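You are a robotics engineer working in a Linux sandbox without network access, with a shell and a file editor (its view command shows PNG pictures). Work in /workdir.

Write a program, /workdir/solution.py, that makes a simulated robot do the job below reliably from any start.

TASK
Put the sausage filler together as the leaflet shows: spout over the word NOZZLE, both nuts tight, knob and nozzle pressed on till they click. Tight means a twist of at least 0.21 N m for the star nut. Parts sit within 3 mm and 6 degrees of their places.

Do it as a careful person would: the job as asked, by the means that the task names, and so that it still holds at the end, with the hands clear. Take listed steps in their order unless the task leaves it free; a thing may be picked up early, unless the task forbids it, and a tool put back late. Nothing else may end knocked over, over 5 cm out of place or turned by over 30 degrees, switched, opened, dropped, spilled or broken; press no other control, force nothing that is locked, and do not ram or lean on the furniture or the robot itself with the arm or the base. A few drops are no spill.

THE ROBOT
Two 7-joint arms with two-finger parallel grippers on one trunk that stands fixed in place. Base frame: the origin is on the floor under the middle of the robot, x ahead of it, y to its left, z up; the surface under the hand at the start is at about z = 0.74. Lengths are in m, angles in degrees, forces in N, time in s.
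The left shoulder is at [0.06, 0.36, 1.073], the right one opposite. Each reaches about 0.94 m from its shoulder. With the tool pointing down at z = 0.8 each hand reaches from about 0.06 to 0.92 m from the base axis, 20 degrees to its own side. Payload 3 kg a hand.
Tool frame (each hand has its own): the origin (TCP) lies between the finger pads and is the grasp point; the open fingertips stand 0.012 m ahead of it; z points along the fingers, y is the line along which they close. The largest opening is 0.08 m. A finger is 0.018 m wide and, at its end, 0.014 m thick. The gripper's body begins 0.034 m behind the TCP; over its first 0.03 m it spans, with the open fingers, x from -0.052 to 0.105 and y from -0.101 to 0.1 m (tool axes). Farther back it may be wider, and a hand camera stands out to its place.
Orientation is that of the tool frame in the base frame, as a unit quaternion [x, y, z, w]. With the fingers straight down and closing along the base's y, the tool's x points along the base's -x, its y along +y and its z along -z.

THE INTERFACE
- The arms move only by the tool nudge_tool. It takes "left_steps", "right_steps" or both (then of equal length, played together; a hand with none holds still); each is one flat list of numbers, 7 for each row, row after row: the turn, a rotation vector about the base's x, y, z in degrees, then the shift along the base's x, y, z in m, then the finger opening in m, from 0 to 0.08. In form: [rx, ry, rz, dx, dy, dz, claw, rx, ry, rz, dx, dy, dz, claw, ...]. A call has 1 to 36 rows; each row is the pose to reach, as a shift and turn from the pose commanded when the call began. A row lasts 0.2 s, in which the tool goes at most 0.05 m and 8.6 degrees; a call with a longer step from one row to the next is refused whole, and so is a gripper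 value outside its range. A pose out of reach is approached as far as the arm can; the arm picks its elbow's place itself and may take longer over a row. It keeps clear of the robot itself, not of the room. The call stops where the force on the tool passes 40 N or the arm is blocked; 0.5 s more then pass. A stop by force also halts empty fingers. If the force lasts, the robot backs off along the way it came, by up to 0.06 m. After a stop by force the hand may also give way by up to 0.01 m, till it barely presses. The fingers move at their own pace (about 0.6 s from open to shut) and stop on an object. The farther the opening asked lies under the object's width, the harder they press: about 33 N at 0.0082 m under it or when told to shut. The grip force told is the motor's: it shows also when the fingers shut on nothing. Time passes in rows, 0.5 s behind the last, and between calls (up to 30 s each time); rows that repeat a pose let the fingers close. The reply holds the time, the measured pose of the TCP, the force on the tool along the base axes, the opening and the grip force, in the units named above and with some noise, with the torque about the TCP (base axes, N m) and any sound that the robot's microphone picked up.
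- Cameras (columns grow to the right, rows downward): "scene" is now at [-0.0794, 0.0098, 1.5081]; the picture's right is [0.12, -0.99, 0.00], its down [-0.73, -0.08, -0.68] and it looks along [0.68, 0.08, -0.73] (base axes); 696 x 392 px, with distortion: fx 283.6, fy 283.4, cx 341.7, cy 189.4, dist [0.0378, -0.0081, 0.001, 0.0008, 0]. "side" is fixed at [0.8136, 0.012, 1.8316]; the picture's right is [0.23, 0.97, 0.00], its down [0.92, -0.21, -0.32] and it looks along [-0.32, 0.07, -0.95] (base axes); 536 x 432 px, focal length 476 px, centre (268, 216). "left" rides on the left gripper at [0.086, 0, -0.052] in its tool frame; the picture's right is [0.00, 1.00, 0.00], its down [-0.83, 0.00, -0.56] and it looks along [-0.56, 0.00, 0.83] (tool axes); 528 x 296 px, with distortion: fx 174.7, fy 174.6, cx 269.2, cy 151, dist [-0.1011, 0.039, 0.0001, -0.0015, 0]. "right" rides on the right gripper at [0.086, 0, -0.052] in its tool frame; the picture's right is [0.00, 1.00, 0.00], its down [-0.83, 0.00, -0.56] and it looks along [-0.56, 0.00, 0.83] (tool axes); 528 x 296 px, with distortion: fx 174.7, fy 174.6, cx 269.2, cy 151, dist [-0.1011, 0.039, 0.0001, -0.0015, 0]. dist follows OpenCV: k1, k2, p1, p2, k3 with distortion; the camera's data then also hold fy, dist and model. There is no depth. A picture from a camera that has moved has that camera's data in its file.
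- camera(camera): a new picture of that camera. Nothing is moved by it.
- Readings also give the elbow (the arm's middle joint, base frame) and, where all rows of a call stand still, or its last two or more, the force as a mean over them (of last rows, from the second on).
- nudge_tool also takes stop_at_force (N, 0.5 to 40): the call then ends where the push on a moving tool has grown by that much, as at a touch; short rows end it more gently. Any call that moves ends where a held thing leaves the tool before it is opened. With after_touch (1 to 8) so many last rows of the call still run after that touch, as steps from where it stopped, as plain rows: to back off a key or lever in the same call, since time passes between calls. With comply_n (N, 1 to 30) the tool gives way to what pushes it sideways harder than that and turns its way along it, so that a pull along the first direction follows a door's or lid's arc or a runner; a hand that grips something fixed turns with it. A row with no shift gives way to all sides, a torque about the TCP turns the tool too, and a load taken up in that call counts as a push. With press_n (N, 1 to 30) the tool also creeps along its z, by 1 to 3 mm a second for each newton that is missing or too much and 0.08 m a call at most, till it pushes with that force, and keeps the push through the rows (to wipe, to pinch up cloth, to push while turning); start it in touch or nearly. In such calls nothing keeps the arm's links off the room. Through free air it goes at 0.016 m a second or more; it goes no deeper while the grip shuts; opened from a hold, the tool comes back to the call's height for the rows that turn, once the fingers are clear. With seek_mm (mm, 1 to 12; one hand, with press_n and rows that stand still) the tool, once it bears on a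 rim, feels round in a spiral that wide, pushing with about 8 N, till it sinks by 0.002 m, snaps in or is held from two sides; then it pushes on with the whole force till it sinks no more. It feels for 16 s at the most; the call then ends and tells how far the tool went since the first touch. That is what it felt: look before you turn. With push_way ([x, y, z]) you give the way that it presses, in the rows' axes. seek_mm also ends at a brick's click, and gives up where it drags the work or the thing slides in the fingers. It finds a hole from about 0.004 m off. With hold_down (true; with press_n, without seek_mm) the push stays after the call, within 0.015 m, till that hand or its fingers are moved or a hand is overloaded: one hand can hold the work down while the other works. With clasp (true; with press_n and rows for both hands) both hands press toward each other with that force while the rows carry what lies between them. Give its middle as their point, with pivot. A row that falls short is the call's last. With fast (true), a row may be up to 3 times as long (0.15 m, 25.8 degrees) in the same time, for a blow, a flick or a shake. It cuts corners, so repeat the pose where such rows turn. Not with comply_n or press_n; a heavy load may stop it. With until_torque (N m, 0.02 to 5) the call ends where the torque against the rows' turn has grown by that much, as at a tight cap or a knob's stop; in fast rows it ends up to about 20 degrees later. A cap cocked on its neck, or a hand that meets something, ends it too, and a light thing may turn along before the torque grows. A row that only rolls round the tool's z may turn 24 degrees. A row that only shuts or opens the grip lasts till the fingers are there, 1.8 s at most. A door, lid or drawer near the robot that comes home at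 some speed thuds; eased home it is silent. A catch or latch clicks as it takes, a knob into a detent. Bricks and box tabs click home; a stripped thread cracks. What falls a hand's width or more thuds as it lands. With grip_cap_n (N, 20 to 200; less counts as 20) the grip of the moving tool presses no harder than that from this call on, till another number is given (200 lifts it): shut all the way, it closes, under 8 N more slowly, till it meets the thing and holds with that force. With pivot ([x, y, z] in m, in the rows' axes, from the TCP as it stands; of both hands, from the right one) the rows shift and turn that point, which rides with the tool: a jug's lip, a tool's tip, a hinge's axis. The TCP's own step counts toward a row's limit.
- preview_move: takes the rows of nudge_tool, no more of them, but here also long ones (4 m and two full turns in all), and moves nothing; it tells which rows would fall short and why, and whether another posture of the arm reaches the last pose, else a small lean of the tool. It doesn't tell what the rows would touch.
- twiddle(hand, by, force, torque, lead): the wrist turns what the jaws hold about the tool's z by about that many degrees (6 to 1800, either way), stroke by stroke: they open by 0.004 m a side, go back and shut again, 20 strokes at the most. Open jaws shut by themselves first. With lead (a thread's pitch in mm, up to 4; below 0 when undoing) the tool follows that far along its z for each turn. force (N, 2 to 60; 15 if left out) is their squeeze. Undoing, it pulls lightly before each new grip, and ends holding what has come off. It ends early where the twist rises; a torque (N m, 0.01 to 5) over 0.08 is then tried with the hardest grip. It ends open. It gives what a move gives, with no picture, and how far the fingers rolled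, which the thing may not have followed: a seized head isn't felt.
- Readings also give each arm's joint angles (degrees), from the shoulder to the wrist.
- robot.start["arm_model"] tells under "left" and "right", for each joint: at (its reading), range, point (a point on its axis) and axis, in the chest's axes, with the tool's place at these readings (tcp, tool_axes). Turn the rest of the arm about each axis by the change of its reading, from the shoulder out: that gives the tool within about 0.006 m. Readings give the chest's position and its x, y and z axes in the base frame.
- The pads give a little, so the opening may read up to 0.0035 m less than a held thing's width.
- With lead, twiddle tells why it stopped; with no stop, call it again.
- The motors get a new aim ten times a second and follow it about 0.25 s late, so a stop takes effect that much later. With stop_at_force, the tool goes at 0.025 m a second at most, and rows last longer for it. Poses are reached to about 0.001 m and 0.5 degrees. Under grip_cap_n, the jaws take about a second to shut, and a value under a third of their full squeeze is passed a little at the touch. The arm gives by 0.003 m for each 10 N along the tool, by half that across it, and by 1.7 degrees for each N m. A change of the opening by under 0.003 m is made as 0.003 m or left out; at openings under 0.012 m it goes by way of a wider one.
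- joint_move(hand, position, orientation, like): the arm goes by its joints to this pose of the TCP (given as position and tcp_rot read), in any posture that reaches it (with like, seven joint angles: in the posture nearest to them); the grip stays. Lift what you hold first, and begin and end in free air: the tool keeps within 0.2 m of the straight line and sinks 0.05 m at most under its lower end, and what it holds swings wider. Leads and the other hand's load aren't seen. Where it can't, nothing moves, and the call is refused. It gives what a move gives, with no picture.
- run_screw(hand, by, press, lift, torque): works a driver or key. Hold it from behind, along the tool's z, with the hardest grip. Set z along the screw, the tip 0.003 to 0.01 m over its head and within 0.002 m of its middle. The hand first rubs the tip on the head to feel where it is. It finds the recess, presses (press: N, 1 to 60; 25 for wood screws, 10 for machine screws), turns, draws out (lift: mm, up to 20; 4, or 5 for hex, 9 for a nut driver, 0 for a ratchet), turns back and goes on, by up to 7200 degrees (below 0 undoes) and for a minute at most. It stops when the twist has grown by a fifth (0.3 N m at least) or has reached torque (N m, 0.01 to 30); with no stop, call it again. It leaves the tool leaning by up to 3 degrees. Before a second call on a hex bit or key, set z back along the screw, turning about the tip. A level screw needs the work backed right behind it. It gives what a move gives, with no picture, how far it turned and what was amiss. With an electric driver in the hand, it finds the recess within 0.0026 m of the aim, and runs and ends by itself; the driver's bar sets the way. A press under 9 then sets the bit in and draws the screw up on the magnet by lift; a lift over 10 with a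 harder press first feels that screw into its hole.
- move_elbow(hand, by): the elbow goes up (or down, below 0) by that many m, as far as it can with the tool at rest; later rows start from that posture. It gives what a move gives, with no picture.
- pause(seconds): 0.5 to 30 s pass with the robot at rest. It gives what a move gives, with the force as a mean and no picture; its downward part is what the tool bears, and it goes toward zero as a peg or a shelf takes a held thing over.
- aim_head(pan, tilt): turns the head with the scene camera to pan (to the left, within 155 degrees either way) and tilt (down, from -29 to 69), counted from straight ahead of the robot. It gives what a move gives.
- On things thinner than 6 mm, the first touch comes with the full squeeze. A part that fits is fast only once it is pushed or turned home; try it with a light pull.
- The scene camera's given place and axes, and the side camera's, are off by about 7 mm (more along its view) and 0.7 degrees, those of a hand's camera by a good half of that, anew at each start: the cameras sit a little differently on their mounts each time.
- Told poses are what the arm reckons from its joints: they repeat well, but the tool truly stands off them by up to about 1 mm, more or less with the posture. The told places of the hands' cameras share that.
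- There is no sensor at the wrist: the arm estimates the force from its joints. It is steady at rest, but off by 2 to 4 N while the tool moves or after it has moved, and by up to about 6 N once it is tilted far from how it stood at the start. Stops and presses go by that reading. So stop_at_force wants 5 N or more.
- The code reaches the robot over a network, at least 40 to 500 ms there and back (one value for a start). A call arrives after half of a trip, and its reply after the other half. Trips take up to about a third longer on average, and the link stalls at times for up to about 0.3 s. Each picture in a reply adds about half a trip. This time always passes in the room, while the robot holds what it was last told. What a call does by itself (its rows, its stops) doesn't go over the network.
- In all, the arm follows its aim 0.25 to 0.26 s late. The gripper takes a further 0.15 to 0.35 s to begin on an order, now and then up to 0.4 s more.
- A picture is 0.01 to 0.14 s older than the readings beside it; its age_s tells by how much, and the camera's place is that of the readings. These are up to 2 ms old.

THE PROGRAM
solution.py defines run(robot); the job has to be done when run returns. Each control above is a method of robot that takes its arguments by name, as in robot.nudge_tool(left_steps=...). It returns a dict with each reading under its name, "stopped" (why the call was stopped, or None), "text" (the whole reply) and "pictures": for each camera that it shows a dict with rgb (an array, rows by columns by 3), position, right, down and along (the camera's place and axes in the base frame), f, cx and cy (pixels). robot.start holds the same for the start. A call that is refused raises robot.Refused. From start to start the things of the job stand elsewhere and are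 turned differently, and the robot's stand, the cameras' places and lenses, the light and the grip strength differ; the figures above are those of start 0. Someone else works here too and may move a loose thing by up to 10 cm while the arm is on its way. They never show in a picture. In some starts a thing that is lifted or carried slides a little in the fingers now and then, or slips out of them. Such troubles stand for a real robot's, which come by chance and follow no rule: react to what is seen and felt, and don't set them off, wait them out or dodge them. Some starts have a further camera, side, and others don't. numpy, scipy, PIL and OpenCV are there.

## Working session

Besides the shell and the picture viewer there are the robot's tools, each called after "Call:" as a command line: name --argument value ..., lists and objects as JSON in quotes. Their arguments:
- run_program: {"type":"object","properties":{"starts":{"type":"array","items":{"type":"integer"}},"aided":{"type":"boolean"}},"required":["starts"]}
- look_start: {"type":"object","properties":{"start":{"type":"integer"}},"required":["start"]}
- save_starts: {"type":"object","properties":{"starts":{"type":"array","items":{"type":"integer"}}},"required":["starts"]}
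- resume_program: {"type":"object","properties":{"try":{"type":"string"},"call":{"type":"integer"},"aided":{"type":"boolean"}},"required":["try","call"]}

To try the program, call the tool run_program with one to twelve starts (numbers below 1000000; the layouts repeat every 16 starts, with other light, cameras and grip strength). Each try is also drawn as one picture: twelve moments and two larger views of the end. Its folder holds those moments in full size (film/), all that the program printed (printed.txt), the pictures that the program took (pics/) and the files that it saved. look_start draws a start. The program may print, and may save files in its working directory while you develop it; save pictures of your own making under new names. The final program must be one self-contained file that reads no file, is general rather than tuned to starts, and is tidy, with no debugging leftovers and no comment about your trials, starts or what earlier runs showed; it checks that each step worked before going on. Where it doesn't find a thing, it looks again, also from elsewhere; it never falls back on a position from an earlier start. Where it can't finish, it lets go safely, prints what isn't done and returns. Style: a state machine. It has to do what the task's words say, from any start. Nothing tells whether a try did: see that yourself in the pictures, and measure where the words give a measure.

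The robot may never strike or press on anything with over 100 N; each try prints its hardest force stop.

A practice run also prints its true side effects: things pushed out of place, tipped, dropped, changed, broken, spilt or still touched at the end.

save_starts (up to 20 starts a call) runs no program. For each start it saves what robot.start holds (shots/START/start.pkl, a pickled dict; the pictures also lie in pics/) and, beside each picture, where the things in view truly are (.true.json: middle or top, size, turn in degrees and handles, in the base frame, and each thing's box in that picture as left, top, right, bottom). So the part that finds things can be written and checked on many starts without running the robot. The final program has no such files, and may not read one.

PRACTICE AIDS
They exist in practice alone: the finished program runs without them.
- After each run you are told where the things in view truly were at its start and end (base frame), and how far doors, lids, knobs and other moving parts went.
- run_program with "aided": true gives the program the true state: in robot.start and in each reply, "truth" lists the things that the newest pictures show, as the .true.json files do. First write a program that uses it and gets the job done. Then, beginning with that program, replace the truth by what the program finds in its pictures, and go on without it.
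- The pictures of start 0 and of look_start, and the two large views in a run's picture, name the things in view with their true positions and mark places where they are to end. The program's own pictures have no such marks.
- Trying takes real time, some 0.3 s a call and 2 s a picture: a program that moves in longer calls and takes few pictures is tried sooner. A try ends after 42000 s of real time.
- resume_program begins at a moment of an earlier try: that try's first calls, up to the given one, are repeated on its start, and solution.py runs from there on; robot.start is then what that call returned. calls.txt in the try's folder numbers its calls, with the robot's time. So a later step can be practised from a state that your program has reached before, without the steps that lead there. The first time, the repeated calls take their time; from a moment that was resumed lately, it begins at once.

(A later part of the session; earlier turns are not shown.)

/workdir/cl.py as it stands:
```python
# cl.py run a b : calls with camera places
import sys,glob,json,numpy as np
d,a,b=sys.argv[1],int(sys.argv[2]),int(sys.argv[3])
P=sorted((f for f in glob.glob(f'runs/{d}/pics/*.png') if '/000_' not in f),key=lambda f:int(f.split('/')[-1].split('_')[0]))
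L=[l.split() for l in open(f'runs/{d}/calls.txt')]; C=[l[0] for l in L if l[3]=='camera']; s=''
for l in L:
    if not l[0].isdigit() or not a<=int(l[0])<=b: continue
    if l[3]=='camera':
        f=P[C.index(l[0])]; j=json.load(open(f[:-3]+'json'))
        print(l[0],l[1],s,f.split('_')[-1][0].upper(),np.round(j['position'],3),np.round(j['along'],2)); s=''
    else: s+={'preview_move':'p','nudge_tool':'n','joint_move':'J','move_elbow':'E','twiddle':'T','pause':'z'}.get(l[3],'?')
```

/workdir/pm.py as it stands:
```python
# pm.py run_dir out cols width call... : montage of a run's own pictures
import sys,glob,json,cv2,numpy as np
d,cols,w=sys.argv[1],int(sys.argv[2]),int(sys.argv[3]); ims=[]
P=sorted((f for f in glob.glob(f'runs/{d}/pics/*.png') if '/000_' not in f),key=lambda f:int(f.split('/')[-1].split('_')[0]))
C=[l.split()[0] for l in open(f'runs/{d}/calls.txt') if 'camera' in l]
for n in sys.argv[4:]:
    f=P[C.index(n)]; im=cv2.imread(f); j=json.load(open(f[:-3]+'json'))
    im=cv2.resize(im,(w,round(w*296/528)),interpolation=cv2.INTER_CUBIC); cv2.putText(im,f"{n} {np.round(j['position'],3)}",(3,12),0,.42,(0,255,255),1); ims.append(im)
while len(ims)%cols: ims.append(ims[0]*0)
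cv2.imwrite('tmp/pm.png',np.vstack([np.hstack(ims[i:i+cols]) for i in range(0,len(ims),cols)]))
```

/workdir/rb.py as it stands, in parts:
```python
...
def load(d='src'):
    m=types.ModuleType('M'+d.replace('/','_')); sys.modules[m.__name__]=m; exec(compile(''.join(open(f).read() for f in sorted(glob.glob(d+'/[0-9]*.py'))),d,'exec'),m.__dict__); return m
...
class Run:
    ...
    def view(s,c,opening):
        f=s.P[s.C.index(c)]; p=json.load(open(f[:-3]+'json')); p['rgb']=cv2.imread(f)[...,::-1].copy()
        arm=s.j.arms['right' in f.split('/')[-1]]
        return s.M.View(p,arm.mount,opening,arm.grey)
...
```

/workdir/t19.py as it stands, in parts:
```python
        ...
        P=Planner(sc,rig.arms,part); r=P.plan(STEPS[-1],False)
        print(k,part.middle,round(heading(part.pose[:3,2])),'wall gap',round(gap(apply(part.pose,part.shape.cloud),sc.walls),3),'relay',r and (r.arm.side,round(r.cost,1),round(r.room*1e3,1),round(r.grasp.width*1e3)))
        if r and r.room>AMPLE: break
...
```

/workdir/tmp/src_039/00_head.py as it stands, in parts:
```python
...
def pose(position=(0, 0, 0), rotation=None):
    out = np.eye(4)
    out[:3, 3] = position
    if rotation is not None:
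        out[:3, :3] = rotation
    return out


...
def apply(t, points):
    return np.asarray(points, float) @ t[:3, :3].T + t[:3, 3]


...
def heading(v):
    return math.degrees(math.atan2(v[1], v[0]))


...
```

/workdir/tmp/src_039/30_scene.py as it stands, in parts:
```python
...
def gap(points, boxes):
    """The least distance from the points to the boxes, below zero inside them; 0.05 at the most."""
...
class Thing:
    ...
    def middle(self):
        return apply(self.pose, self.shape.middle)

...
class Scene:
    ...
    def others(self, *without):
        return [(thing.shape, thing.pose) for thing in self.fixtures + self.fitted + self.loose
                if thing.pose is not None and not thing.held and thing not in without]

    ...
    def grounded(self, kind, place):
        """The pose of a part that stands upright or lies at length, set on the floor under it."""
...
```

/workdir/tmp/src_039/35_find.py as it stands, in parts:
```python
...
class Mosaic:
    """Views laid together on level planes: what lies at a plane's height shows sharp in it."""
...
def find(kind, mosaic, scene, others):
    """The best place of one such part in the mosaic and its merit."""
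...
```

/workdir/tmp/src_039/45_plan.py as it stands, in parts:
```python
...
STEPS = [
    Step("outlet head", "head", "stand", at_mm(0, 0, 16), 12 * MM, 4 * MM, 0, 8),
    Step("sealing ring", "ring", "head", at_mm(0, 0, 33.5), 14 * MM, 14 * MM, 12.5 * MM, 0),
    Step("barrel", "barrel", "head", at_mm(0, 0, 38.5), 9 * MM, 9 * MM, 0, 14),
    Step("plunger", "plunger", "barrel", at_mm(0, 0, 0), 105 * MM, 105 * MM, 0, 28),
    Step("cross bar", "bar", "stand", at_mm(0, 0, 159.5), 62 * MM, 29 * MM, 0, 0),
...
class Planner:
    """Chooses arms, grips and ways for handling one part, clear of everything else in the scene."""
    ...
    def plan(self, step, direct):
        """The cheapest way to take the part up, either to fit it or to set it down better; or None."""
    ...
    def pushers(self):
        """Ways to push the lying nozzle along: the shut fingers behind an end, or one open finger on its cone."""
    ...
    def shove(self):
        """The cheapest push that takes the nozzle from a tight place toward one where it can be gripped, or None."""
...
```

```bash
cd /workdir && python3 pm.py 039_start78 3 528 266 271 274 278 281 297 300 303 306 2>&1 | tail -1; cat src/35_find.py | sed -n 1,250p
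```

```text
# ---------------------------------------------------------------- finding things

# The merit from which a find is beyond doubt.
SURE = 0.32


def likeness(kind, tones):
    looks = LOOKS[kind]
    return 1 / (1 + np.sum(((tones - looks.tone) / looks.spread) ** 2, -1) / 3) ** 2


def colour_match(kind, place, views, others, unseen):
    """From 0 to 1: how well the part's visible faces have its colour; `unseen` where none is visible."""
    shape, matches = SHAPES[kind], []
    points, normals = apply(place, shape.painted[:, :3]), shape.painted[:, 3:] @ place[:3, :3].T
    for view in views:
        facing = points[np.sum(normals * unit(view.eye - points), 1) > 0.3]
        facing = facing[::len(facing) // 80 + 1]
        facing = facing[view.sees(facing, [*others, (shape, place)])]
        if len(facing) > 5:
            matches.append(likeness(kind, view.tones(facing)).mean())
    return float(np.mean(matches)) if matches else unseen


def merit(kind, place, views, others, unseen=0.0):
    """How well the part at this place explains the views, by its edges and its colour."""
    return agreement(SHAPES[kind], place, views, others) * math.sqrt(colour_match(kind, place, views, others, unseen))


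def nearest(views, point, count):
    showing = [view for view in views if view.sees(point[None])[0] and view.shows(view.project(point[None]), 12)[0]]
    return sorted(showing, key=lambda view: np.linalg.norm(view.eye - point))[:count]


class Mosaic:
    """Views laid together on level planes: what lies at a plane's height shows sharp in it."""
    CELL, LAYER = 2.5 * MM, 6 * MM

    def __init__(self, views, low, high):
        self.views, self.low, self.planes = views, np.array(low[:2]), {}
        self.grid = np.dstack(np.meshgrid(*(np.arange(low[k], high[k], self.CELL) for k in (0, 1)), indexing="ij"))

    def plane(self, height):
        """The median tones at this height, and the mean edges as (cos, sin) of twice their normal's heading."""
        key = round(height / self.LAYER)
        if key not in self.planes:
            stack = np.full((len(self.views), *self.grid.shape[:2], 3), np.nan, np.float32)
            edges, count = np.zeros(self.grid.shape, np.float32), np.zeros(self.grid.shape[:2], np.float32)
            for layer, view in zip(stack, self.views):
                spans = (view.eye[:2, None] + [-0.42, 0.42] - self.low[:, None]) / self.CELL
                window = tuple(slice(*span) for span in np.maximum(spans, 0).astype(int))
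                if self.grid[window].size == 0:
                    continue
                points = np.insert(self.grid[window], 2, key * self.LAYER, 2)
                seen = (sample(view.clear, view.project(points)) > 0.99) & (unit(view.eye - points)[..., 2] > 0.6)
                seen = cv2.erode(np.uint8(seen), np.ones((3, 3))) > 0
                tones = view.tones(points)
                gx, gy = (cv2.Sobel(tones, cv2.CV_32F, dx, 1 - dx) * np.float32([1, 2, 2]) / 8 for dx in (0, 1))
                field = np.dstack([np.sum(gx * gx - gy * gy, 2), np.sum(2 * gx * gy, 2)])
                strength = np.linalg.norm(field, axis=2, keepdims=True) ** 0.5 + 1e-6
                edges[window] += field / strength / (strength + EDGE) * seen[..., None]
                count[window] += seen
                layer[window][seen] = tones[seen]
            stack.sort(0)
            ranks = [(k // 2)[None, ..., None].astype(int) for k in (count - 1, count)]
            middle = [np.take_along_axis(stack, rank, 0)[0] for rank in ranks]
            edges = cv2.GaussianBlur(edges / (count[..., None] + 0.5), (0, 0), 0.8)
            self.planes[key] = np.nan_to_num(np.mean(middle, 0), nan=9.0), edges
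        return self.planes[key]

    def cells(self, points):
        """The points as OpenCV's (column, row)."""
        return np.round((points[:, :2] - self.low) / self.CELL).astype(np.int32)[:, ::-1]

    def covered(self, others):
        taken = np.zeros(self.grid.shape[:2], np.uint8)
        for shape, place in others:
            cv2.fillConvexPoly(taken, cv2.convexHull(self.cells(apply(place, shape.cloud))), 1)
        return taken > 0

    def response(self, kind, place):
        """For each cell, how well the part's outline and colour from above match with its origin moved there."""
        shape = SHAPES[kind]
        points, tangents, _ = shape.contour(apply(inverse(place), apply(place, shape.middle) + EZ), 160)
        points, tangents = apply(place, points), tangents @ place[:3, :3].T
        height = np.percentile(points[:, 2], 60)
        keep = (np.abs(points[:, 2] - height) < 12 * MM) & (np.abs(tangents[:, 2]) < 0.8)
        half = int(np.abs(apply(place, shape.cloud)[:, :2]).max() / self.CELL) + 2
        side = 2 * half + 1
        outline, face = np.zeros((side, side, 2), np.float32), np.zeros((side, side), np.float32)
        twice = 2 * np.arctan2(tangents[keep, 1], tangents[keep, 0])
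        np.add.at(outline, tuple(np.round(points[keep, :2] / self.CELL).astype(int).T + half),
                  -np.c_[np.cos(twice), np.sin(twice)] / keep.sum())
        skin = np.round(apply(place, shape.painted[:, :3])[:, 1::-1] / self.CELL).astype(np.int32) + half
        cv2.fillConvexPoly(face, cv2.convexHull(skin), 1)
        tones, edges = self.plane(height)
        along = sum(cv2.filter2D(edges[..., k], -1, outline[..., k], borderType=cv2.BORDER_CONSTANT) for k in (0, 1))
        return along * np.sqrt(np.maximum(cv2.filter2D(np.float32(likeness(kind, tones)), -1, face / face.sum()), 0))


def candidates(kind, mosaic, scene, others, tilt, count):
    """The likeliest places of a part that rests at this tilt."""
    on_board = scene.within_board(np.insert(mosaic.grid, 2, 0, 2))
    floors = [(scene.board_top, on_board > -12 * MM), (scene.table_top, on_board < 8 * MM)]
    if f"{kind} rests" in SHAPES:
        floors.append((scene.board_top + SHAPES[f"{kind} rests"].high[2], on_board > 0))
    period = PERIOD.get(kind, 1.0) % 360 + 1e-3 if tilt in (0, 180) else 360.0
    step = float(np.clip(0.45 / SHAPES[kind].radius, 7.5, 30))
    free = ~mosaic.covered(others)
    best, which, places = np.zeros(free.shape, np.float32), np.zeros(free.shape, int), []
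    for height, possible in floors:
        for yaw in np.linspace(0, period, max(round(period / step), 1), endpoint=False):
            places.append(resting(kind, tilt, yaw, (0, 0, height)))
            score = mosaic.response(kind, places[-1]) * (possible & free)
            which[score > best] = len(places) - 1
            best = np.maximum(best, score)
    peaks = np.argwhere((best >= cv2.dilate(best, np.ones((9, 9)))) & (best > 0.03))
    peaks = sorted(map(tuple, peaks), key=lambda cell: -best[cell])[:count]
    return [shifted(places[which[cell]], np.r_[mosaic.grid[cell], 0]) for cell in peaks]


def spout_turn(place, views, others):
    """By how much the head has to be turned about its axis for its spout to lie on the spout's gleam."""
    skin = SHAPES["spout"].skin[SHAPES["spout"].skin[:, 0] < -40 * MM]

    def gleam(degrees):
        head = spun(place, degrees)
        points, normals = apply(head, skin[:, :3]), skin[:, 3:] @ head[:3, :3].T
        total, count = 0.0, 15 * len(views)
        for view in views:
            ray = unit(points - view.eye)
            shown = points[(np.sum(normals * ray, 1) < -0.1) & view.sees(points, others)
                           & in_sight(points + ray * 0.09, view.eye, [(SHAPES["bowl"], head)])]
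            strength = view.edge(*view.normals(shown, head[:3, 0]))
            total, count = total + np.sum(strength / (strength + EDGE)), count + len(shown)
        return total / count

    return max(range(-180, 180, 4), key=gleam)


def settle(kind, guess, views, others):
    """The part's place near the guess and its merit. It is taken as upright unless a tilt fits clearly better."""
    shape = SHAPES[kind]
    views = nearest(views, apply(guess, shape.middle), 5)
    if kind == "head":
        guess = fit(shape, guess, views, leeway(4 * MM, 4), others, (4, 3, 2), 120)
        guess = spun(guess, spout_turn(guess, views, others))
    loose = fit(shape, guess, views, leeway(4 * MM, 12), others, most=120)
    score = merit(kind, loose, views, others)
    if angle(loose[:3, 2], EZ) < 12:
        upright = turned(loose, swing(loose[:3, 2], EZ), apply(loose, shape.middle))
        upright = fit(shape, upright, views, leeway(3 * MM, [0.05, 0.05, 8]), others, (2, 1.5, 1.2), 120)
        upright_score = merit(kind, upright, views, others)
        if upright_score > 0.93 * score:
            return upright, upright_score
    return loose, score


def either_way_up(part, place, views, scene):
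    """The place, or one the other way up that shows better. From afar, a small part looks alike both ways."""
    kind, others = part.kind, scene.others(part)
    if kind not in WAIST or not part.tumbled or abs(place[2, 2]) < 0.85:
        return place
    ways = [(place, 1.1 * merit(kind, place, views, others))]
    for height in (part.shape.high[2], 2 * WAIST[kind] * MM):
        ways.append(settle(kind, place @ pose(EZ * height, turn(EX, 180)), views, others))
    return max(ways, key=lambda way: way[1] * scene.footing(kind, way[0]))[0]


def toppled(kind, near, views, scene, others):
    """The likeliest places of a small part that lies toppled at about this point."""
    within = scene.within_board(near)
    floors = itertools.compress([scene.board_top, scene.table_top], [within > -12 * MM, within < 12 * MM])
    guesses = [resting(kind, tilt, yaw, (*near[:2], floor)) for floor in floors for tilt in LOOKS[kind].rests[1:]
               for yaw in range(0, 72 if tilt == 180 else 360, 20)]
    return search(SHAPES[kind], guesses, nearest(views, near, 4), lattice((10 * MM, 2 * MM), (10 * MM, 2 * MM), (0, 1)),
                  others, 60)[:5]


def relief(scene, part, corner, cells, cell):
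    """A height map of what a falling part may come to rest on, from this corner."""
    heights = np.full((cells, cells), scene.table_top, np.float32)
    for thing in scene.fixtures[1:] + scene.fitted + scene.loose:
        if thing is not part and thing.pose is not None:
            skin = thing.shape.skin[:, :3]
            points = apply(thing.pose, skin[skin[:, 2] < 0.02] if thing.kind in ("stand", "plunger") else skin)
            index = np.round((points[:, :2] - corner) / cell).astype(int)
            inside = np.all((index >= 0) & (index < cells), 1)
            np.maximum.at(heights, tuple(index[inside].T), points[inside, 2])
    return cv2.morphologyEx(heights, cv2.MORPH_CLOSE, np.ones((3, 3)))


def perched(part, near, views, scene):
    """The likeliest places of a part that has fallen onto other things about this point."""
    kind, shape, cell, reach = part.kind, part.shape, 2 * MM, 36
    margin = int(shape.radius / cell) + 2
    heights = relief(scene, part, near[:2] - (reach + margin) * cell, 2 * (reach + margin) + 1, cell)
    tilts = {max(rest + lean, 0) for rest in LOOKS[kind].rests for lean in (-20, 0, 10, 20, 30) if rest + lean <= 180}
    spins = range(0, 180, 15) if kind == "bar" else range(0, 360, 45) if kind == "head" else [0]
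    ranked = []
    for tilt, spin in itertools.product(tilts, spins):
        headings = math.ceil(math.sin(math.radians(tilt)) * shape.radius / 0.0015 + 0.1)
        for yaw in np.linspace(0, 360, headings, endpoint=False):
            place = spun(resting(kind, tilt, yaw, (*near[:2], 0)), spin)
            place = shifted(place, (near - apply(place, shape.middle)) * (1, 1, 0))
            body = apply(place, shape.cloud[::len(shape.cloud) // 150 + 1])
            corners = np.round((body[:, :2] - near[:2]) / cell).astype(int) + margin
            side = 2 * reach + 1
            drop = np.max([heights[i:i + side, k:k + side] - z for (i, k), z in zip(corners, body[:, 2])], 0)
            shifts = np.c_[lattice((reach * cell, cell), (reach * cell, cell)), drop.ravel()]
            shifts = shifts[shifts[:, 2] > scene.board_top + 3 * MM]
            if len(shifts):
                ranked.append(best_shift(kind, place, shifts, views))
    return [place for _, place in sorted(ranked, key=lambda found: -found[0])[:8]]


def best_shift(kind, place, shifts, views):
    """The score and the place of the shift at which the part's colour and outline show best."""
    shape = SHAPES[kind]
    skin = apply(place, shape.painted[::len(shape.painted) // 12 + 1, :3])
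    colour = np.mean([likeness(kind, view.tones(skin + shifts[:, None])).mean(1) for view in views], 0)
    likely = np.argsort(-colour)[:500]
    middle = np.median(shifts[likely], 0)
    outlines = [(view, outline_in(view, shape, shifted(place, middle), (), 50)) for view in views]
    votes = sum(edge_votes(view, points, normal, shifts[likely] - middle)
                for view, (points, _, normal, _) in outlines if len(points))
    score = votes * np.sqrt(colour[likely]) / (sum(len(outline[0]) for _, outline in outlines) + 5)
    return score.max(), shifted(place, shifts[likely[score.argmax()]])


def find(kind, mosaic, scene, others):
    """The best place of one such part in the mosaic and its merit."""
    first, *rests = LOOKS[kind].rests

    def settled(guesses):
        return sorted((settle(kind, guess, mosaic.views, others) for guess in guesses), key=lambda found: -found[1])

    found = settled(candidates(kind, mosaic, scene, others, first, 4))
    if rests and not (found and found[0][1] > SURE):
        if SHAPES[kind].radius < 0.04:
            for place, _ in found[:3]:
                found += settled(toppled(kind, apply(place, SHAPES[kind].middle), mosaic.views, scene, others))
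        else:
            for tilt in rests:
                found += settled(candidates(kind, mosaic, scene, others, tilt, 3))
    return max(found, key=lambda found: found[1], default=(None, 0.0))
```

View /workdir/tmp/pm.png

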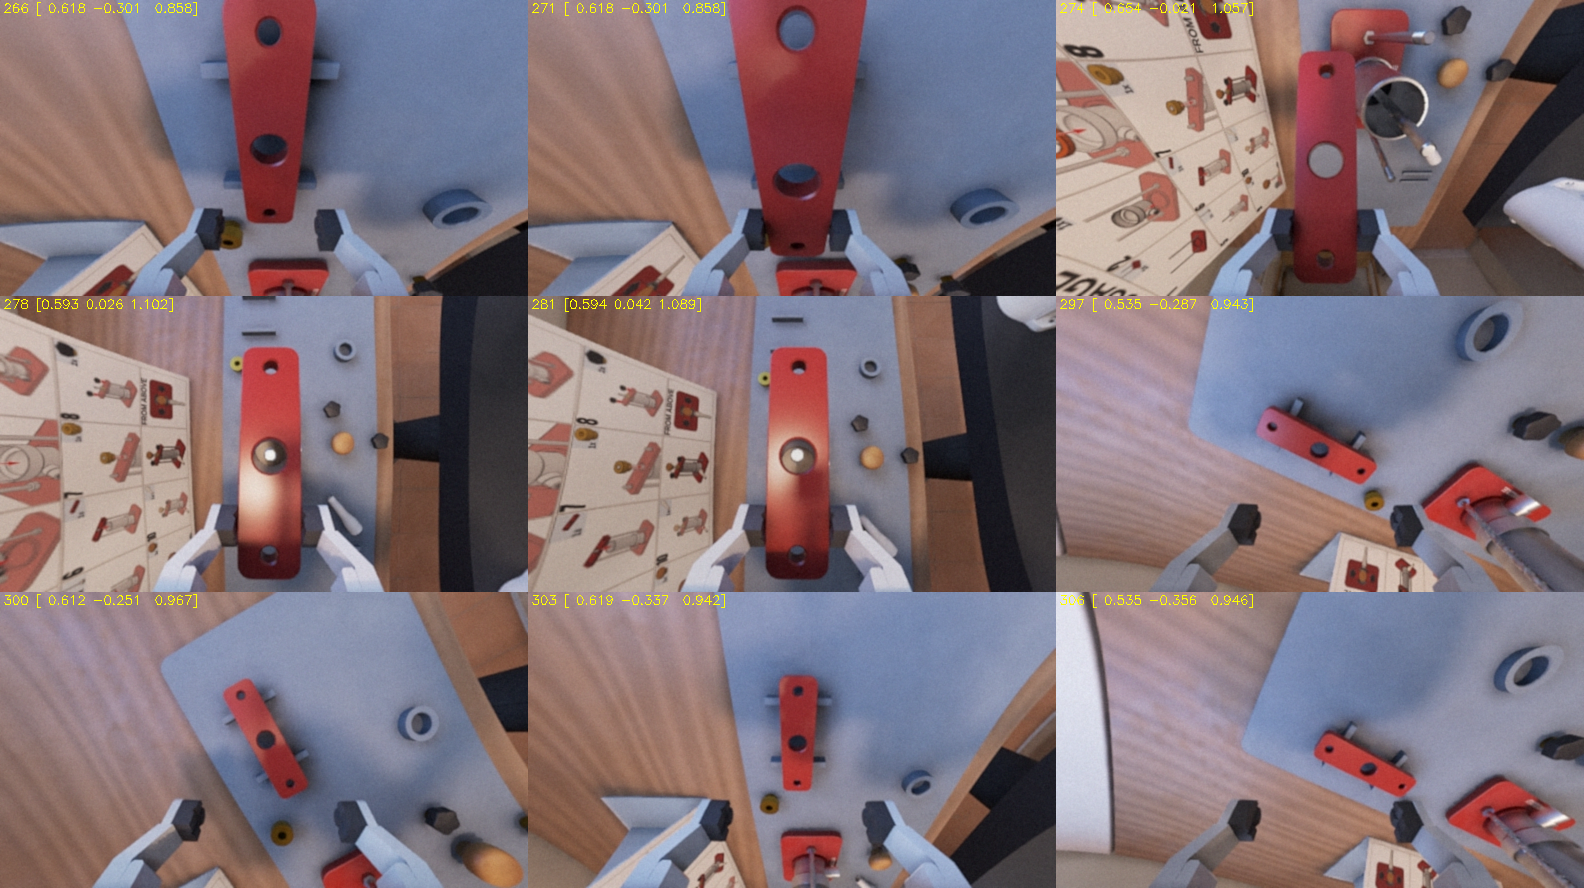

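```bash
cd /workdir && cat src/30_scene.py; python3 cl.py 039_start84 30 140; python3 cl.py 039_start84 570 660
```

```text
# ---------------------------------------------------------------- room to move

def box(x0, x1, y0, y1, z0, z1):
    """A box from its bounds in mm, as the pose of its middle and its half extents."""
    return at_mm((x0 + x1) / 2, (y0 + y1) / 2, (z0 + z1) / 2), np.abs([x1 - x0, y1 - y0, z1 - z0]) * MM / 2


def drum(radius, z0, z1, frame=np.eye(4)):
    """A cylinder along the frame's z, in mm. It serves wherever a box does."""
    return frame @ at_mm(0, 0, (z0 + z1) / 2), np.array([radius, abs(z1 - z0) / 2]) * MM


def placed(t, boxes):
    return [(t @ middle, half) for middle, half in boxes]


def gap(points, boxes):
    """The least distance from the points to the boxes, below zero inside them; 0.05 at the most."""
    least = 0.05
    for middle, half in boxes:
        out = np.abs((points - middle[:3, 3]) @ middle[:3, :3])
        out = (out if len(half) == 3 else np.c_[np.hypot(out[:, 0], out[:, 1]), out[:, 2]]) - half
        far = out.max(1)
        near = far < least
        if near.any():
            least = min(least, np.min(np.linalg.norm(np.maximum(out[near], 0), axis=1) + np.minimum(far[near], 0)))
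    return least


def wires(boxes):
    """Points along the boxes' edges."""
    return np.vstack([apply(middle, BOX_EDGES * half if len(half) == 3 else DRUM_EDGES * half[[0, 0, 1]])
                      for middle, half in boxes])


BOX_EDGES = np.unique([np.roll([s, a, b], k) for k in range(3) for a in (-1, 1) for b in (-1, 1)
                       for s in np.linspace(-1, 1, 7)], axis=0)
DRUM_EDGES = np.array([level(a) + EZ * z for a in range(0, 360, 20) for z in (-1, 0, 1)])
FINGERTIP = 12 * MM
FINGER_BOXES = [(-9, 9, 0, 15, -5, 12), (-10, 10, 0, 22, -14, -5), (-11, 11, 0, 27, -42, -14)]
HAND_BOXES = [box(-17, 17, -102, 102, -46, -34.5), box(-26, 26, -102, 102, -92, -44),
              box(-32, 32, -102, 102, -105, -88), box(-52, 0, -16, 16, -92, -45), box(74, 107, -14, 14, -92, -49),
              box(0, 100, -14, 14, -110, -72), box(-45, 45, -90, 90, -150, -100)]
WRIST_BOXES = [drum(46, -295, -100), box(0, 88, -45, 45, -262, -158)]
FOREARM_BOXES = [drum(53, -50, 95, at_mm(0, 0, 0, turn(EX, -90))), drum(42, 95, 130, at_mm(0, 0, 0, turn(EX, -90))),
                 box(-42, 42, 40, 122, 0, 180), drum(58, 180, 330)]
# Nearer than this there is no table, only the robot itself.
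TABLE_EDGE = 0.22
LEAFLET_FACE = (at_mm(-96.5, 0, 0, turn(EY, 20)) @ at_mm(15, 0, 141), np.array([15, 210, 141]) * MM)


class Thing:
    """A part or a fixture, where it was last seen.

    It is `sure` while that place can be trusted, `fell` until it is seen after a fall, and `tumbled` once it may lie
    any way up. `failed` lists the arms and tool poses with which it didn't come up.
    """

    def __init__(self, kind, place):
        self.kind, self.shape, self.pose = kind, SHAPES[kind], place
        self.sure, self.held, self.fell, self.tumbled = True, False, False, False
        self.failed = []

    @property
    def middle(self):
        return apply(self.pose, self.shape.middle)

    @property
    def tilt(self):
        return angle(self.pose[:3, 2], EZ)

    @property
    def square(self):
        """Whether it stands or lies as it does on a level floor."""
        return self.tilt < 1 or abs(self.tilt - LYING.get(self.kind, 0)) < 0.5


def resting(kind, tilt, yaw, where=(0.0, 0.0, 0.0)):
    """The part at this tilt toward this heading, with its middle over the point and its lowest spot level with it."""
    shape = SHAPES[kind]
    rotation = turn(EZ, yaw) @ turn(EY, tilt) @ turn(EZ, 180 if tilt else 0)
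    foot = np.r_[(rotation @ shape.middle)[:2], (shape.points @ rotation[2]).min()]
    return pose(np.asarray(where) - foot, rotation)


def robot_side_up(part):
    """The part's pose; for the barrel, which is the same either way round, the one that is easiest to stand up."""
    axis = part.pose[:3, 2]
    if part.kind == "barrel" and axis @ (EZ - 0.3 * EX) < 0:
        return part.pose @ pose(EZ * part.shape.high[2], turn(EX, 180))
    return part.pose


class Scene:
    """What is known of the work place."""

    def __init__(self, board, leaflet, stand):
        self.board, self.stand = board, Thing("stand", stand)
        self.fixtures, self.loose, self.fitted = [Thing("leaflet", leaflet)], [], [self.stand]
        self.floors = placed(board, [box(-160, 160, -430, 430, -50, 0), box(-900, 900, -900, 900, -200, -12)])
        self.walls = placed(leaflet, [LEAFLET_FACE])
        self.board_top = board[2, 3]
        self.table_top = self.board_top + SHAPES["board"].low[2]
        self.rods_cleared = self.board_top + 0.215
        self.struck_at = self.board_top
        self.bounds = np.array([TABLE_EDGE, board[1, 3] - 0.6]), board[:2, 3] + [0.34, 0.6]

    def within_board(self, points):
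        """How far the points lie within the board's edge, seen from above."""
        return np.min(SHAPES["board"].high[:2] - np.abs(apply(inverse(self.board), points)[..., :2]), -1)

    def others(self, *without):
        return [(thing.shape, thing.pose) for thing in self.fixtures + self.fitted + self.loose
                if thing.pose is not None and not thing.held and thing not in without]

    def cloud(self, *without):
        return np.vstack([apply(place, shape.cloud) for shape, place in self.others(*without)])

    def floor(self, point):
        return self.board_top if self.within_board(point) > 0 else self.table_top

    def footing(self, kind, place):
        """How likely a part is to rest at this height: on the floor, up on something, or hardly down in it."""
        over = apply(place, SHAPES[kind].cloud)[:, 2].min() - self.floor(apply(place, SHAPES[kind].middle))
        return 0.6 if over < -5 * MM else 0.85 if over > 5 * MM else 1.0

    def grounded(self, kind, place):
        """The pose of a part that stands upright or lies at length, set on the floor under it."""
        middle, tilt = apply(place, SHAPES[kind].middle), angle(place[:3, 2], EZ)
        floors = [self.floor(middle)]
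        if abs(tilt - LYING.get(kind, -90)) < 4:
            lying = resting(kind, LYING[kind], heading(place[:3, 2]), (*middle[:2], floors[0]))
            return lying if np.linalg.norm(apply(lying, SHAPES[kind].middle) - middle) < 3.5 * MM else place
        if f"{kind} rests" in SHAPES:
            rests = [thing for thing in self.fixtures if thing.kind == f"{kind} rests"]
            away = min([flat(thing.middle - middle) for thing in rests], default=0.02)
            if away <= 0.01:
                floors.clear()
            if away < 0.05:
                floors.append(self.board_top + SHAPES[f"{kind} rests"].high[2])
        rise = min(np.array(floors) - place[2, 3], key=abs)
        return raised(place, rise) if tilt < 1 and -6 * MM < rise < 4.5 * MM else place

    def drop(self, part):
        """Takes it that the part has fallen from its pose to somewhere about there."""
        part.pose = raised(part.pose, self.board_top - apply(part.pose, part.shape.cloud)[:, 2].min())
        part.sure, part.fell, part.tumbled = False, True, True

    def unknown_top(self):
        """How high something may stand at a place that isn't known."""
        return max([self.struck_at] + [self.board_top + thing.shape.high[2] for thing in self.loose
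                                       if not (thing.sure or thing.held)])

    def loose_top(self):
        """The height of the tallest loose part. An empty hand crosses above it, wherever it may stand by now."""
        return max([self.unknown_top()] + [apply(thing.pose, thing.shape.cloud)[:, 2].max() for thing in self.loose
                                           if thing.pose is not None])

    def base(self, step):
        return next(thing for thing in self.fitted if thing.kind == step.base)

    def seat(self, step):
        return self.base(step).pose @ step.seat

    def move_stand(self, place):
        change = place @ inverse(self.stand.pose)
        for thing in self.fitted:
            thing.pose = rigid(change @ thing.pose)

    def after(self, steps, parts):
        """The scene as it will be once these parts are fitted."""
        later = copy.copy(self)
        later.loose, later.fitted = [thing for thing in self.loose if thing not in parts], list(self.fitted)
        for step in steps:
            later.fitted.append(Thing(step.kind, later.seat(step)))
        return later


33 68.5 pnn R [ 0.671 -0.129  0.978] [ 0.42  0.25 -0.87]
36 72.3 pn R [ 0.67  -0.002  0.979] [ 0.42 -0.25 -0.87]
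41 82.8 pnnn R [ 0.796 -0.075  1.01 ] [-0.07  0.04 -1.  ]
44 98.9 pn R [ 0.817 -0.119  1.037] [-0.07  0.18 -0.98]
46 101.7 n R [ 0.817 -0.119  0.914] [-0.08  0.18 -0.98]
48 103.5 n R [ 0.817 -0.118  0.88 ] [-0.07  0.17 -0.98]
59 129.2 nnnnnnnpnn R [ 0.67  -0.174  0.979] [ 0.42  0.25 -0.87]
62 132.9 pn R [ 0.672 -0.045  0.978] [ 0.42 -0.25 -0.87]
66 141.9 pnn R [ 0.797 -0.119  1.011] [-0.06  0.04 -1.  ]
72 163.5 pnnpn L [0.631 0.287 1.001] [-0.02 -0.56 -0.83]
74 166.0 n L [0.631 0.287 0.912] [-0.01 -0.57 -0.82]
76 167.8 n L [0.63  0.286 0.877] [-0.02 -0.56 -0.83]
82 177.5 nnnnn L [0.63  0.287 0.878] [-0.01 -0.56 -0.83]
87 188.3 pnnn L [0.552 0.066 0.91 ] [ 0.01 -0.56 -0.83]
91 195.4 nnn L [0.613 0.068 0.889] [ 0.01 -0.57 -0.82]
93 197.3 n L [0.613 0.067 0.884] [ 0.01 -0.57 -0.82]
100 206.9 nnnnnn L [0.613 0.068 0.868] [ 0.   -0.59 -0.81]
103 212.9 nn L [0.614 0.07  0.911] [ 0.01 -0.59 -0.81]
108 223.5 pnpn R [ 0.514 -0.023  1.021] [ 0.49  0.   -0.87]
111 228.9 pn R [ 0.64  -0.042  1.053] [-0.    0.07 -1.  ]
127 261.9 pnnnnnnnnnpnnpn L [0.451 0.278 1.001] [ 0.41 -0.38 -0.83]
129 264.5 n L [0.452 0.279 0.887] [ 0.41 -0.39 -0.83]
131 266.3 n L [0.452 0.278 0.852] [ 0.4  -0.39 -0.83]
136 274.7 nnnn L [0.451 0.277 0.853] [ 0.41 -0.38 -0.83]
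570 1254.5  L [0.576 0.086 1.039] [ 0.45 -0.33 -0.83]
574 1259.7 nnn L [0.576 0.087 0.999] [ 0.45 -0.33 -0.83]
580 1267.8 nnnnn L [0.588 0.099 0.999] [ 0.38 -0.42 -0.83]
586 1280.2 npnpn R [ 0.446 -0.103  0.927] [ 0.27  0.49 -0.83]
588 1282.0 n R [ 0.446 -0.105  0.887] [ 0.27  0.5  -0.82]
590 1283.8 n R [ 0.446 -0.104  0.851] [ 0.27  0.5  -0.82]
596 1293.5 nnnnn R [ 0.445 -0.104  0.852] [ 0.28  0.49 -0.83]
599 1300.3 pn R [ 0.543 -0.095  1.064] [ 0.28  0.48 -0.83]
603 1307.1 nnn R [ 0.603 -0.095  1.06 ] [ 0.27  0.47 -0.84]
606 1310.7 nn R [ 0.603 -0.094  1.055] [ 0.28  0.46 -0.84]
612 1321.5 nnnnn R [ 0.603 -0.094  1.038] [ 0.28  0.46 -0.84]
615 1327.2 nn R [ 0.604 -0.093  1.079] [ 0.27  0.47 -0.84]
618 1330.9 pn R [ 0.56 -0.07  1.15] [ 0.42  0.24 -0.87]
621 1334.8 pn R [ 0.646 -0.12   1.151] [-0.    0.49 -0.87]
624 1349.7 pn R [ 0.712 -0.22   1.039] [ 0.25  0.42 -0.87]
627 1354.1 pn R [ 0.632 -0.08   1.04 ] [ 0.49 -0.   -0.87]
631 1362.1 pnn R [ 0.813 -0.094  1.079] [-0.07  0.04 -1.  ]
634 1377.1 pn R [ 0.713 -0.22   1.04 ] [ 0.24  0.42 -0.87]
637 1381.5 pn R [ 0.631 -0.08   1.039] [ 0.49  0.   -0.87]
641 1390.4 pnn R [ 0.814 -0.091  1.08 ] [-0.06  0.04 -1.  ]
644 1405.8 pn R [ 0.712 -0.22   1.039] [ 0.24  0.42 -0.87]
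647 1410.1 pn R [ 0.632 -0.079  1.04 ] [ 0.49 -0.   -0.87]
651 1418.2 pnn R [ 0.813 -0.092  1.079] [-0.07  0.05 -1.  ]
```

View /workdir/runs/039_start84/film.png

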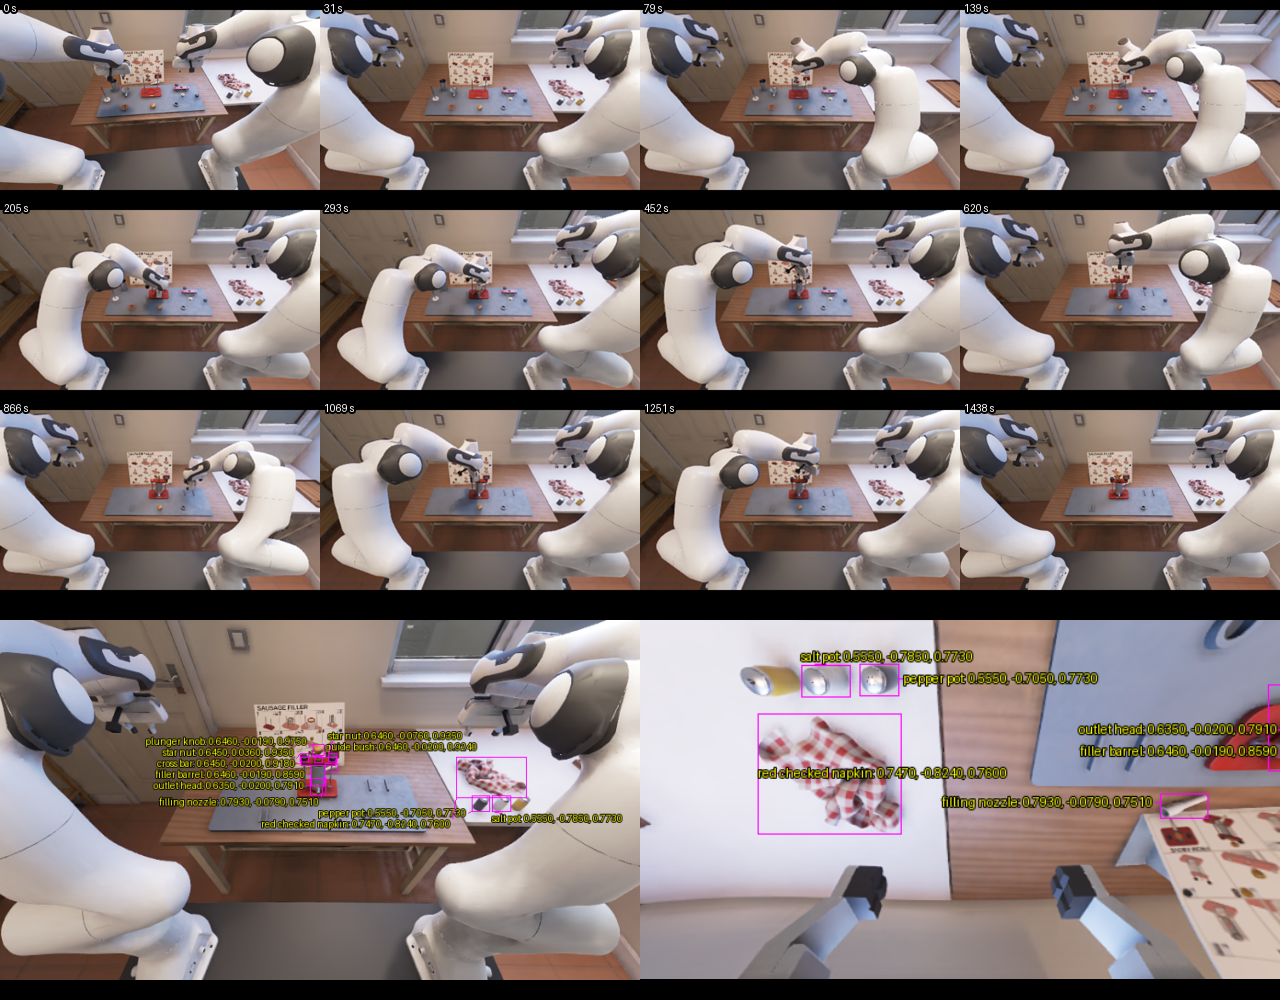

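```bash
cd /workdir && python3 pm.py 039_start84 3 528 33 36 41 44 46 48 59 62 66 2>&1 | tail -1; sed -n 44,70p runs/039_start84/calls.txt | tr '\n' ';'; cat src/15_parts.py
```

```text
44 98.9 s camera;45 101.4 s nudge_tool;46 101.7 s camera;47 103.3 s nudge_tool;48 103.5 s camera;49 105.0 s nudge_tool;50 106.2 s nudge_tool;51 109.4 s nudge_tool;52 115.6 s nudge_tool;53 117.2 s nudge_tool;54 119.0 s nudge_tool;55 120.7 s nudge_tool;56 121.3 s preview_move;57 127.8 s nudge_tool;58 128.9 s nudge_tool;59 129.2 s camera;60 129.5 s preview_move;61 132.6 s nudge_tool;62 132.9 s camera;63 133.3 s preview_move;64 139.5 s nudge_tool;65 141.7 s nudge_tool;66 141.9 s camera;67 151.3 s preview_move;68 156.8 s nudge_tool;69 158.0 s nudge_tool;70 158.4 s preview_move;def lobes(count, depth):
    a = np.linspace(-np.pi, np.pi, 60, endpoint=False)
    r = 1 - depth * (1 - np.cos(count * a)) / 2
    return np.c_[r * np.cos(a), r * np.sin(a)]


ROD_Y = 55.0
PLATE_TOP = 14 * MM
BOWL = Lathe([(0, 0), (28, 0), (28, 29), (34.2, 32.4), (34.5, 47), (32.6, 47), (30.5, 42), (30.5, 33.5),
              (22.2, 33.5), (22.2, 31), (7.6, 13), (0, 13)], paint=True)
SPOUT = Lathe([(6, 27), (10, 27), (10, 38), (8.5, 38), (8.5, 55.5), (6, 55.5)], frame=at_mm(0, 0, 18.5, turn(EY, -90)))
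SHAPES = {
    "stand": Shape([Lathe(ring(0, 54.8, 3, 14.3), rounded(55, 90, 14), paint=True),
                    Lathe(ring(29.8, 35.2, 14, 19))]
                   + [Lathe(ring(0, 3.9, 20, 188), frame=at_mm(0, y)) for y in (-ROD_Y, ROD_Y)], 3 * MM),
    "head": Shape([BOWL, SPOUT], 2 * MM),
    "bowl": Shape([BOWL], 4 * MM),
    "spout": Shape([SPOUT]),
    "ring": Shape([Lathe(ring(22.6, 30, 0, 5))], 2 * MM),
    "barrel": Shape([Lathe(ring(26.7, 29.9, 0, 105))], 3 * MM),
    "plunger": Shape([Lathe(ring(0, 26, 0.5, 15), paint=True), Lathe(ring(0, 4.9, 15, 167))], 2 * MM),
    "rod": Shape([Lathe(ring(0, 4.9, 15, 167))], 2 * MM),
    "bar": Shape([Lathe(ring(0, 18, 0, 12), rounded(18, 70, 7))]
                 + [Lathe(ring(0, r, 11.9, 12), frame=at_mm(0, y), solid=False)
                    for y, r in ((-ROD_Y, 5), (0, 10.5), (ROD_Y, 5))], 2 * MM),
    "bush": Shape([Lathe([(5.1, 0), (8.9, 0), (9.9, 1.5), (9.9, 10), (13.9, 10), (13.9, 20), (5.1, 20)])], 1.2 * MM),
    "nut": Shape([Lathe([(0, 8), (14.5, 8), (16.7, 10), (16.7, 20.3), (15, 22), (0, 22)], lobes(5, 0.18), paint=True),
                  Lathe(ring(4, 8, 0, 8))], 1.2 * MM),
    "knob": Shape([Lathe([(5, 0), (12, 0), (12, 7), (20.3, 14.5), (22, 18.5), (22, 22.5), (20.5, 25.8), (17, 28),
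                          (11, 29.5), (0, 30), (0, 15), (5, 15)])]),
    "nozzle": Shape([Lathe([(9.2, 0), (13, 0), (13, 19.4), (8.3, 43), (6.8, 85.2), (5.1, 85.2), (6, 43), (9.2, 20)])]),
    "holder": Shape([Lathe(ring(13.4, 20.7, 0, 12))]),
    "ring rests": Shape([Lathe(ring(0, 35, 0, 8), rounded(35, 3, 0.5), at_mm(0, y)) for y in (-12, 12)], 2 * MM),
    "bar rests": Shape([Lathe(ring(0, 32, 0, 14), rounded(32, 3, 0.5), at_mm(0, y)) for y in (-42, 42)], 2 * MM),
    "board": Shape([Lathe(ring(0, 160, -12, 0), rounded(160, 430, 14))], 8 * MM),
    "leaflet": Shape([Lathe(ring(0, 100, -210, 210), [(0.965, -0.88), (0, 1.77), (-0.965, -0.88)],
                            at_mm(0, 0, 88, turn(EX, 90)))], 8 * MM),
}

# How each loose part looks: its tone (see tones_of), the tone's spread, and the tilts at which it can rest.
Looks = namedtuple("Looks", "tone spread rests")
LOOKS = {
    "stand": Looks((-0.2, 0.85, -0.03), (0.4, 0.3, 0.15), (0,)),
    "bar": Looks((-0.28, 0.74, 0.0), (0.35, 0.2, 0.12), (0,)),
    "ring": Looks((-0.08, 0.57, -0.57), (0.3, 0.14, 0.17), (0,)),
    "head": Looks((0.0, 0.05, -0.06), (0.4, 0.08, 0.1), (0, 85, 180)),
    "barrel": Looks((-0.6, 0.06, -0.07), (0.4, 0.14, 0.17), (0, 90)),
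    "plunger": Looks((0.3, 0.06, -0.11), (0.25, 0.08, 0.11), (0, 98)),
    "nozzle": Looks((0.45, 0.05, -0.09), (0.22, 0.08, 0.09), (95, 105, 0)),
    "holder": Looks((-0.15, 0.02, 0.0), (0.35, 0.07, 0.07), (0,)),
    "knob": Looks((0.0, 0.28, -0.39), (0.3, 0.1, 0.14), (0, 60, 130, 180)),
    "bush": Looks((-0.23, 0.25, -0.82), (0.5, 0.13, 0.33), (0, 65, 90, 180)),
    "nut": Looks((-0.6, 0.08, -0.04), (0.35, 0.15, 0.16), (0, 60, 90, 180)),
}
# The tilt of a long part's axis when it lies on a level floor.
LYING = {"barrel": 90.0, "nozzle": 95.5}
# In mm: the height at which a small part is widest.
WAIST = {"bush": 15, "nut": 15, "knob": 20.5}
# The turn about its axis after which a part that isn't round looks the same again.
PERIOD = {"head": 360.0, "bar": 180.0, "nut": 72.0}
```

View /workdir/tmp/pm.png

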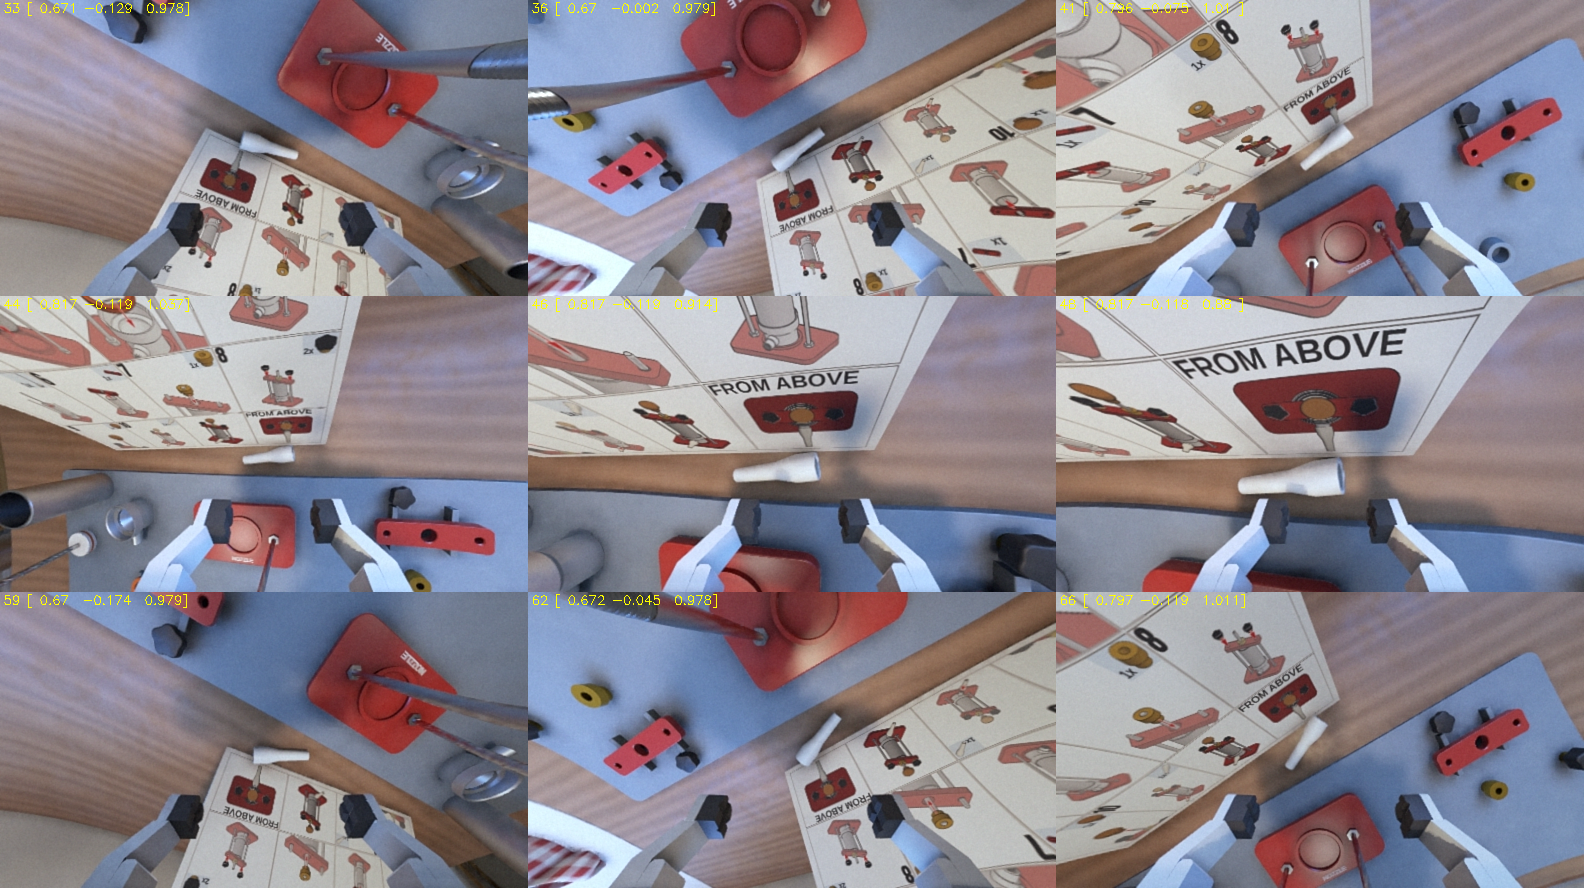

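```bash
cd /workdir && export OMP_NUM_THREADS=1 && cat > t60.py <<'EOF'
import rb,numpy as np,time,pickle
M=rb.load('src'); r=rb.Run('039_start84',M); j=r.j; sc=j.scene
noz=[t for t in sc.loose if t.kind=='nozzle'][0]
print('survey',noz.middle,noz.tilt,M.heading(noz.pose[:3,2]),'leaflet',sc.fixtures[0].pose[:3,3],M.heading(sc.fixtures[0].pose[:3,0]), 'board',sc.board[:3,3])
def rep(tag,vs):
    views=[r.view(c,.08) for c in vs]
    mos=M.Mosaic(views,noz.middle[:2]-.16,noz.middle[:2]+.16)
    p,s=M.find('nozzle',mos,sc,sc.others(noz)); noz.pose=sc.grounded('nozzle',p)
    print(tag,noz.middle.round(4),round(noz.tilt,1),round(M.heading(noz.pose[:3,2]),1),s, 'wall gap',M.gap(M.apply(noz.pose,noz.shape.cloud),sc.walls))
    P=M.Planner(sc,j.arms,noz); t=time.time()
    pl=P.plan(M.STEPS[-1],False); print(' plan',pl and (pl.cost,pl.room))
    ps=sorted(P.pushers(),key=lambda p:p.cost); print(' pushers',sum(p.cost<1e9 for p in ps),[(round(p.cost,1),p.opening,round(M.heading(p.shift))) for p in ps[:8]])
    sh=P.shove(); print(' shove',sh and (sh.cost,sh.opening,sh.shift),time.time()-t)
rep('before',[33,36,41]); rep('after',[59,62,66]); rep('end',[624,627,631])
EOF
python3 t60.py
```

```text
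survey [ 0.78018426 -0.06569649  0.75132667] 95.5 99.2578747562985 leaflet [0.89348127 0.05289877 0.74202378] 1.3122082290086234 board [ 0.58612204 -0.02052616  0.75247942]
before [ 0.7787 -0.0647  0.7513] 95.5 98.8 0.4628718214991402 wall gap 0.00620072147470329
 plan None
 pushers 13 [(np.float64(6.1), 0.0, 99), (np.float64(8.2), 0.08, -81), (np.float64(8.9), 0.045, -81), (np.float64(9.8), 0.08, -81), (np.float64(10.1), 0.0, 99), (np.float64(10.5), 0.08, -81), (np.float64(12.2), 0.08, -81), (np.float64(12.8), 0.045, -81)]
 shove (np.float64(17.60595069405275), 0.045, array([ 0.00379688, -0.0568734 ,  0.        ])) 8.06658673286438
after [ 0.7928 -0.0803  0.7513] 95.5 115.7 0.49309642016175903 wall gap -0.014835429072782309
 plan None
 pushers 3 [(np.float64(10.6), 0.08, -64), (np.float64(14.4), 0.08, -64), (np.float64(14.6), 0.045, -64), (inf, 0.0, 116), (inf, 0.0, -64), (inf, 0.045, -64), (inf, 0.045, -64), (inf, 0.08, -64)]
 shove None 6.12235164642334
end [ 0.7929 -0.0796  0.7513] 95.5 115.5 0.5250862111329808 wall gap -0.014861308260939201
 plan None
 pushers 1 [(np.float64(10.6), 0.08, -64), (inf, 0.0, 116), (inf, 0.0, -64), (inf, 0.045, -64), (inf, 0.045, -64), (inf, 0.08, -64), (inf, 0.08, -64), (inf, 0.0, 116)]
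 shove None 5.769267797470093
```

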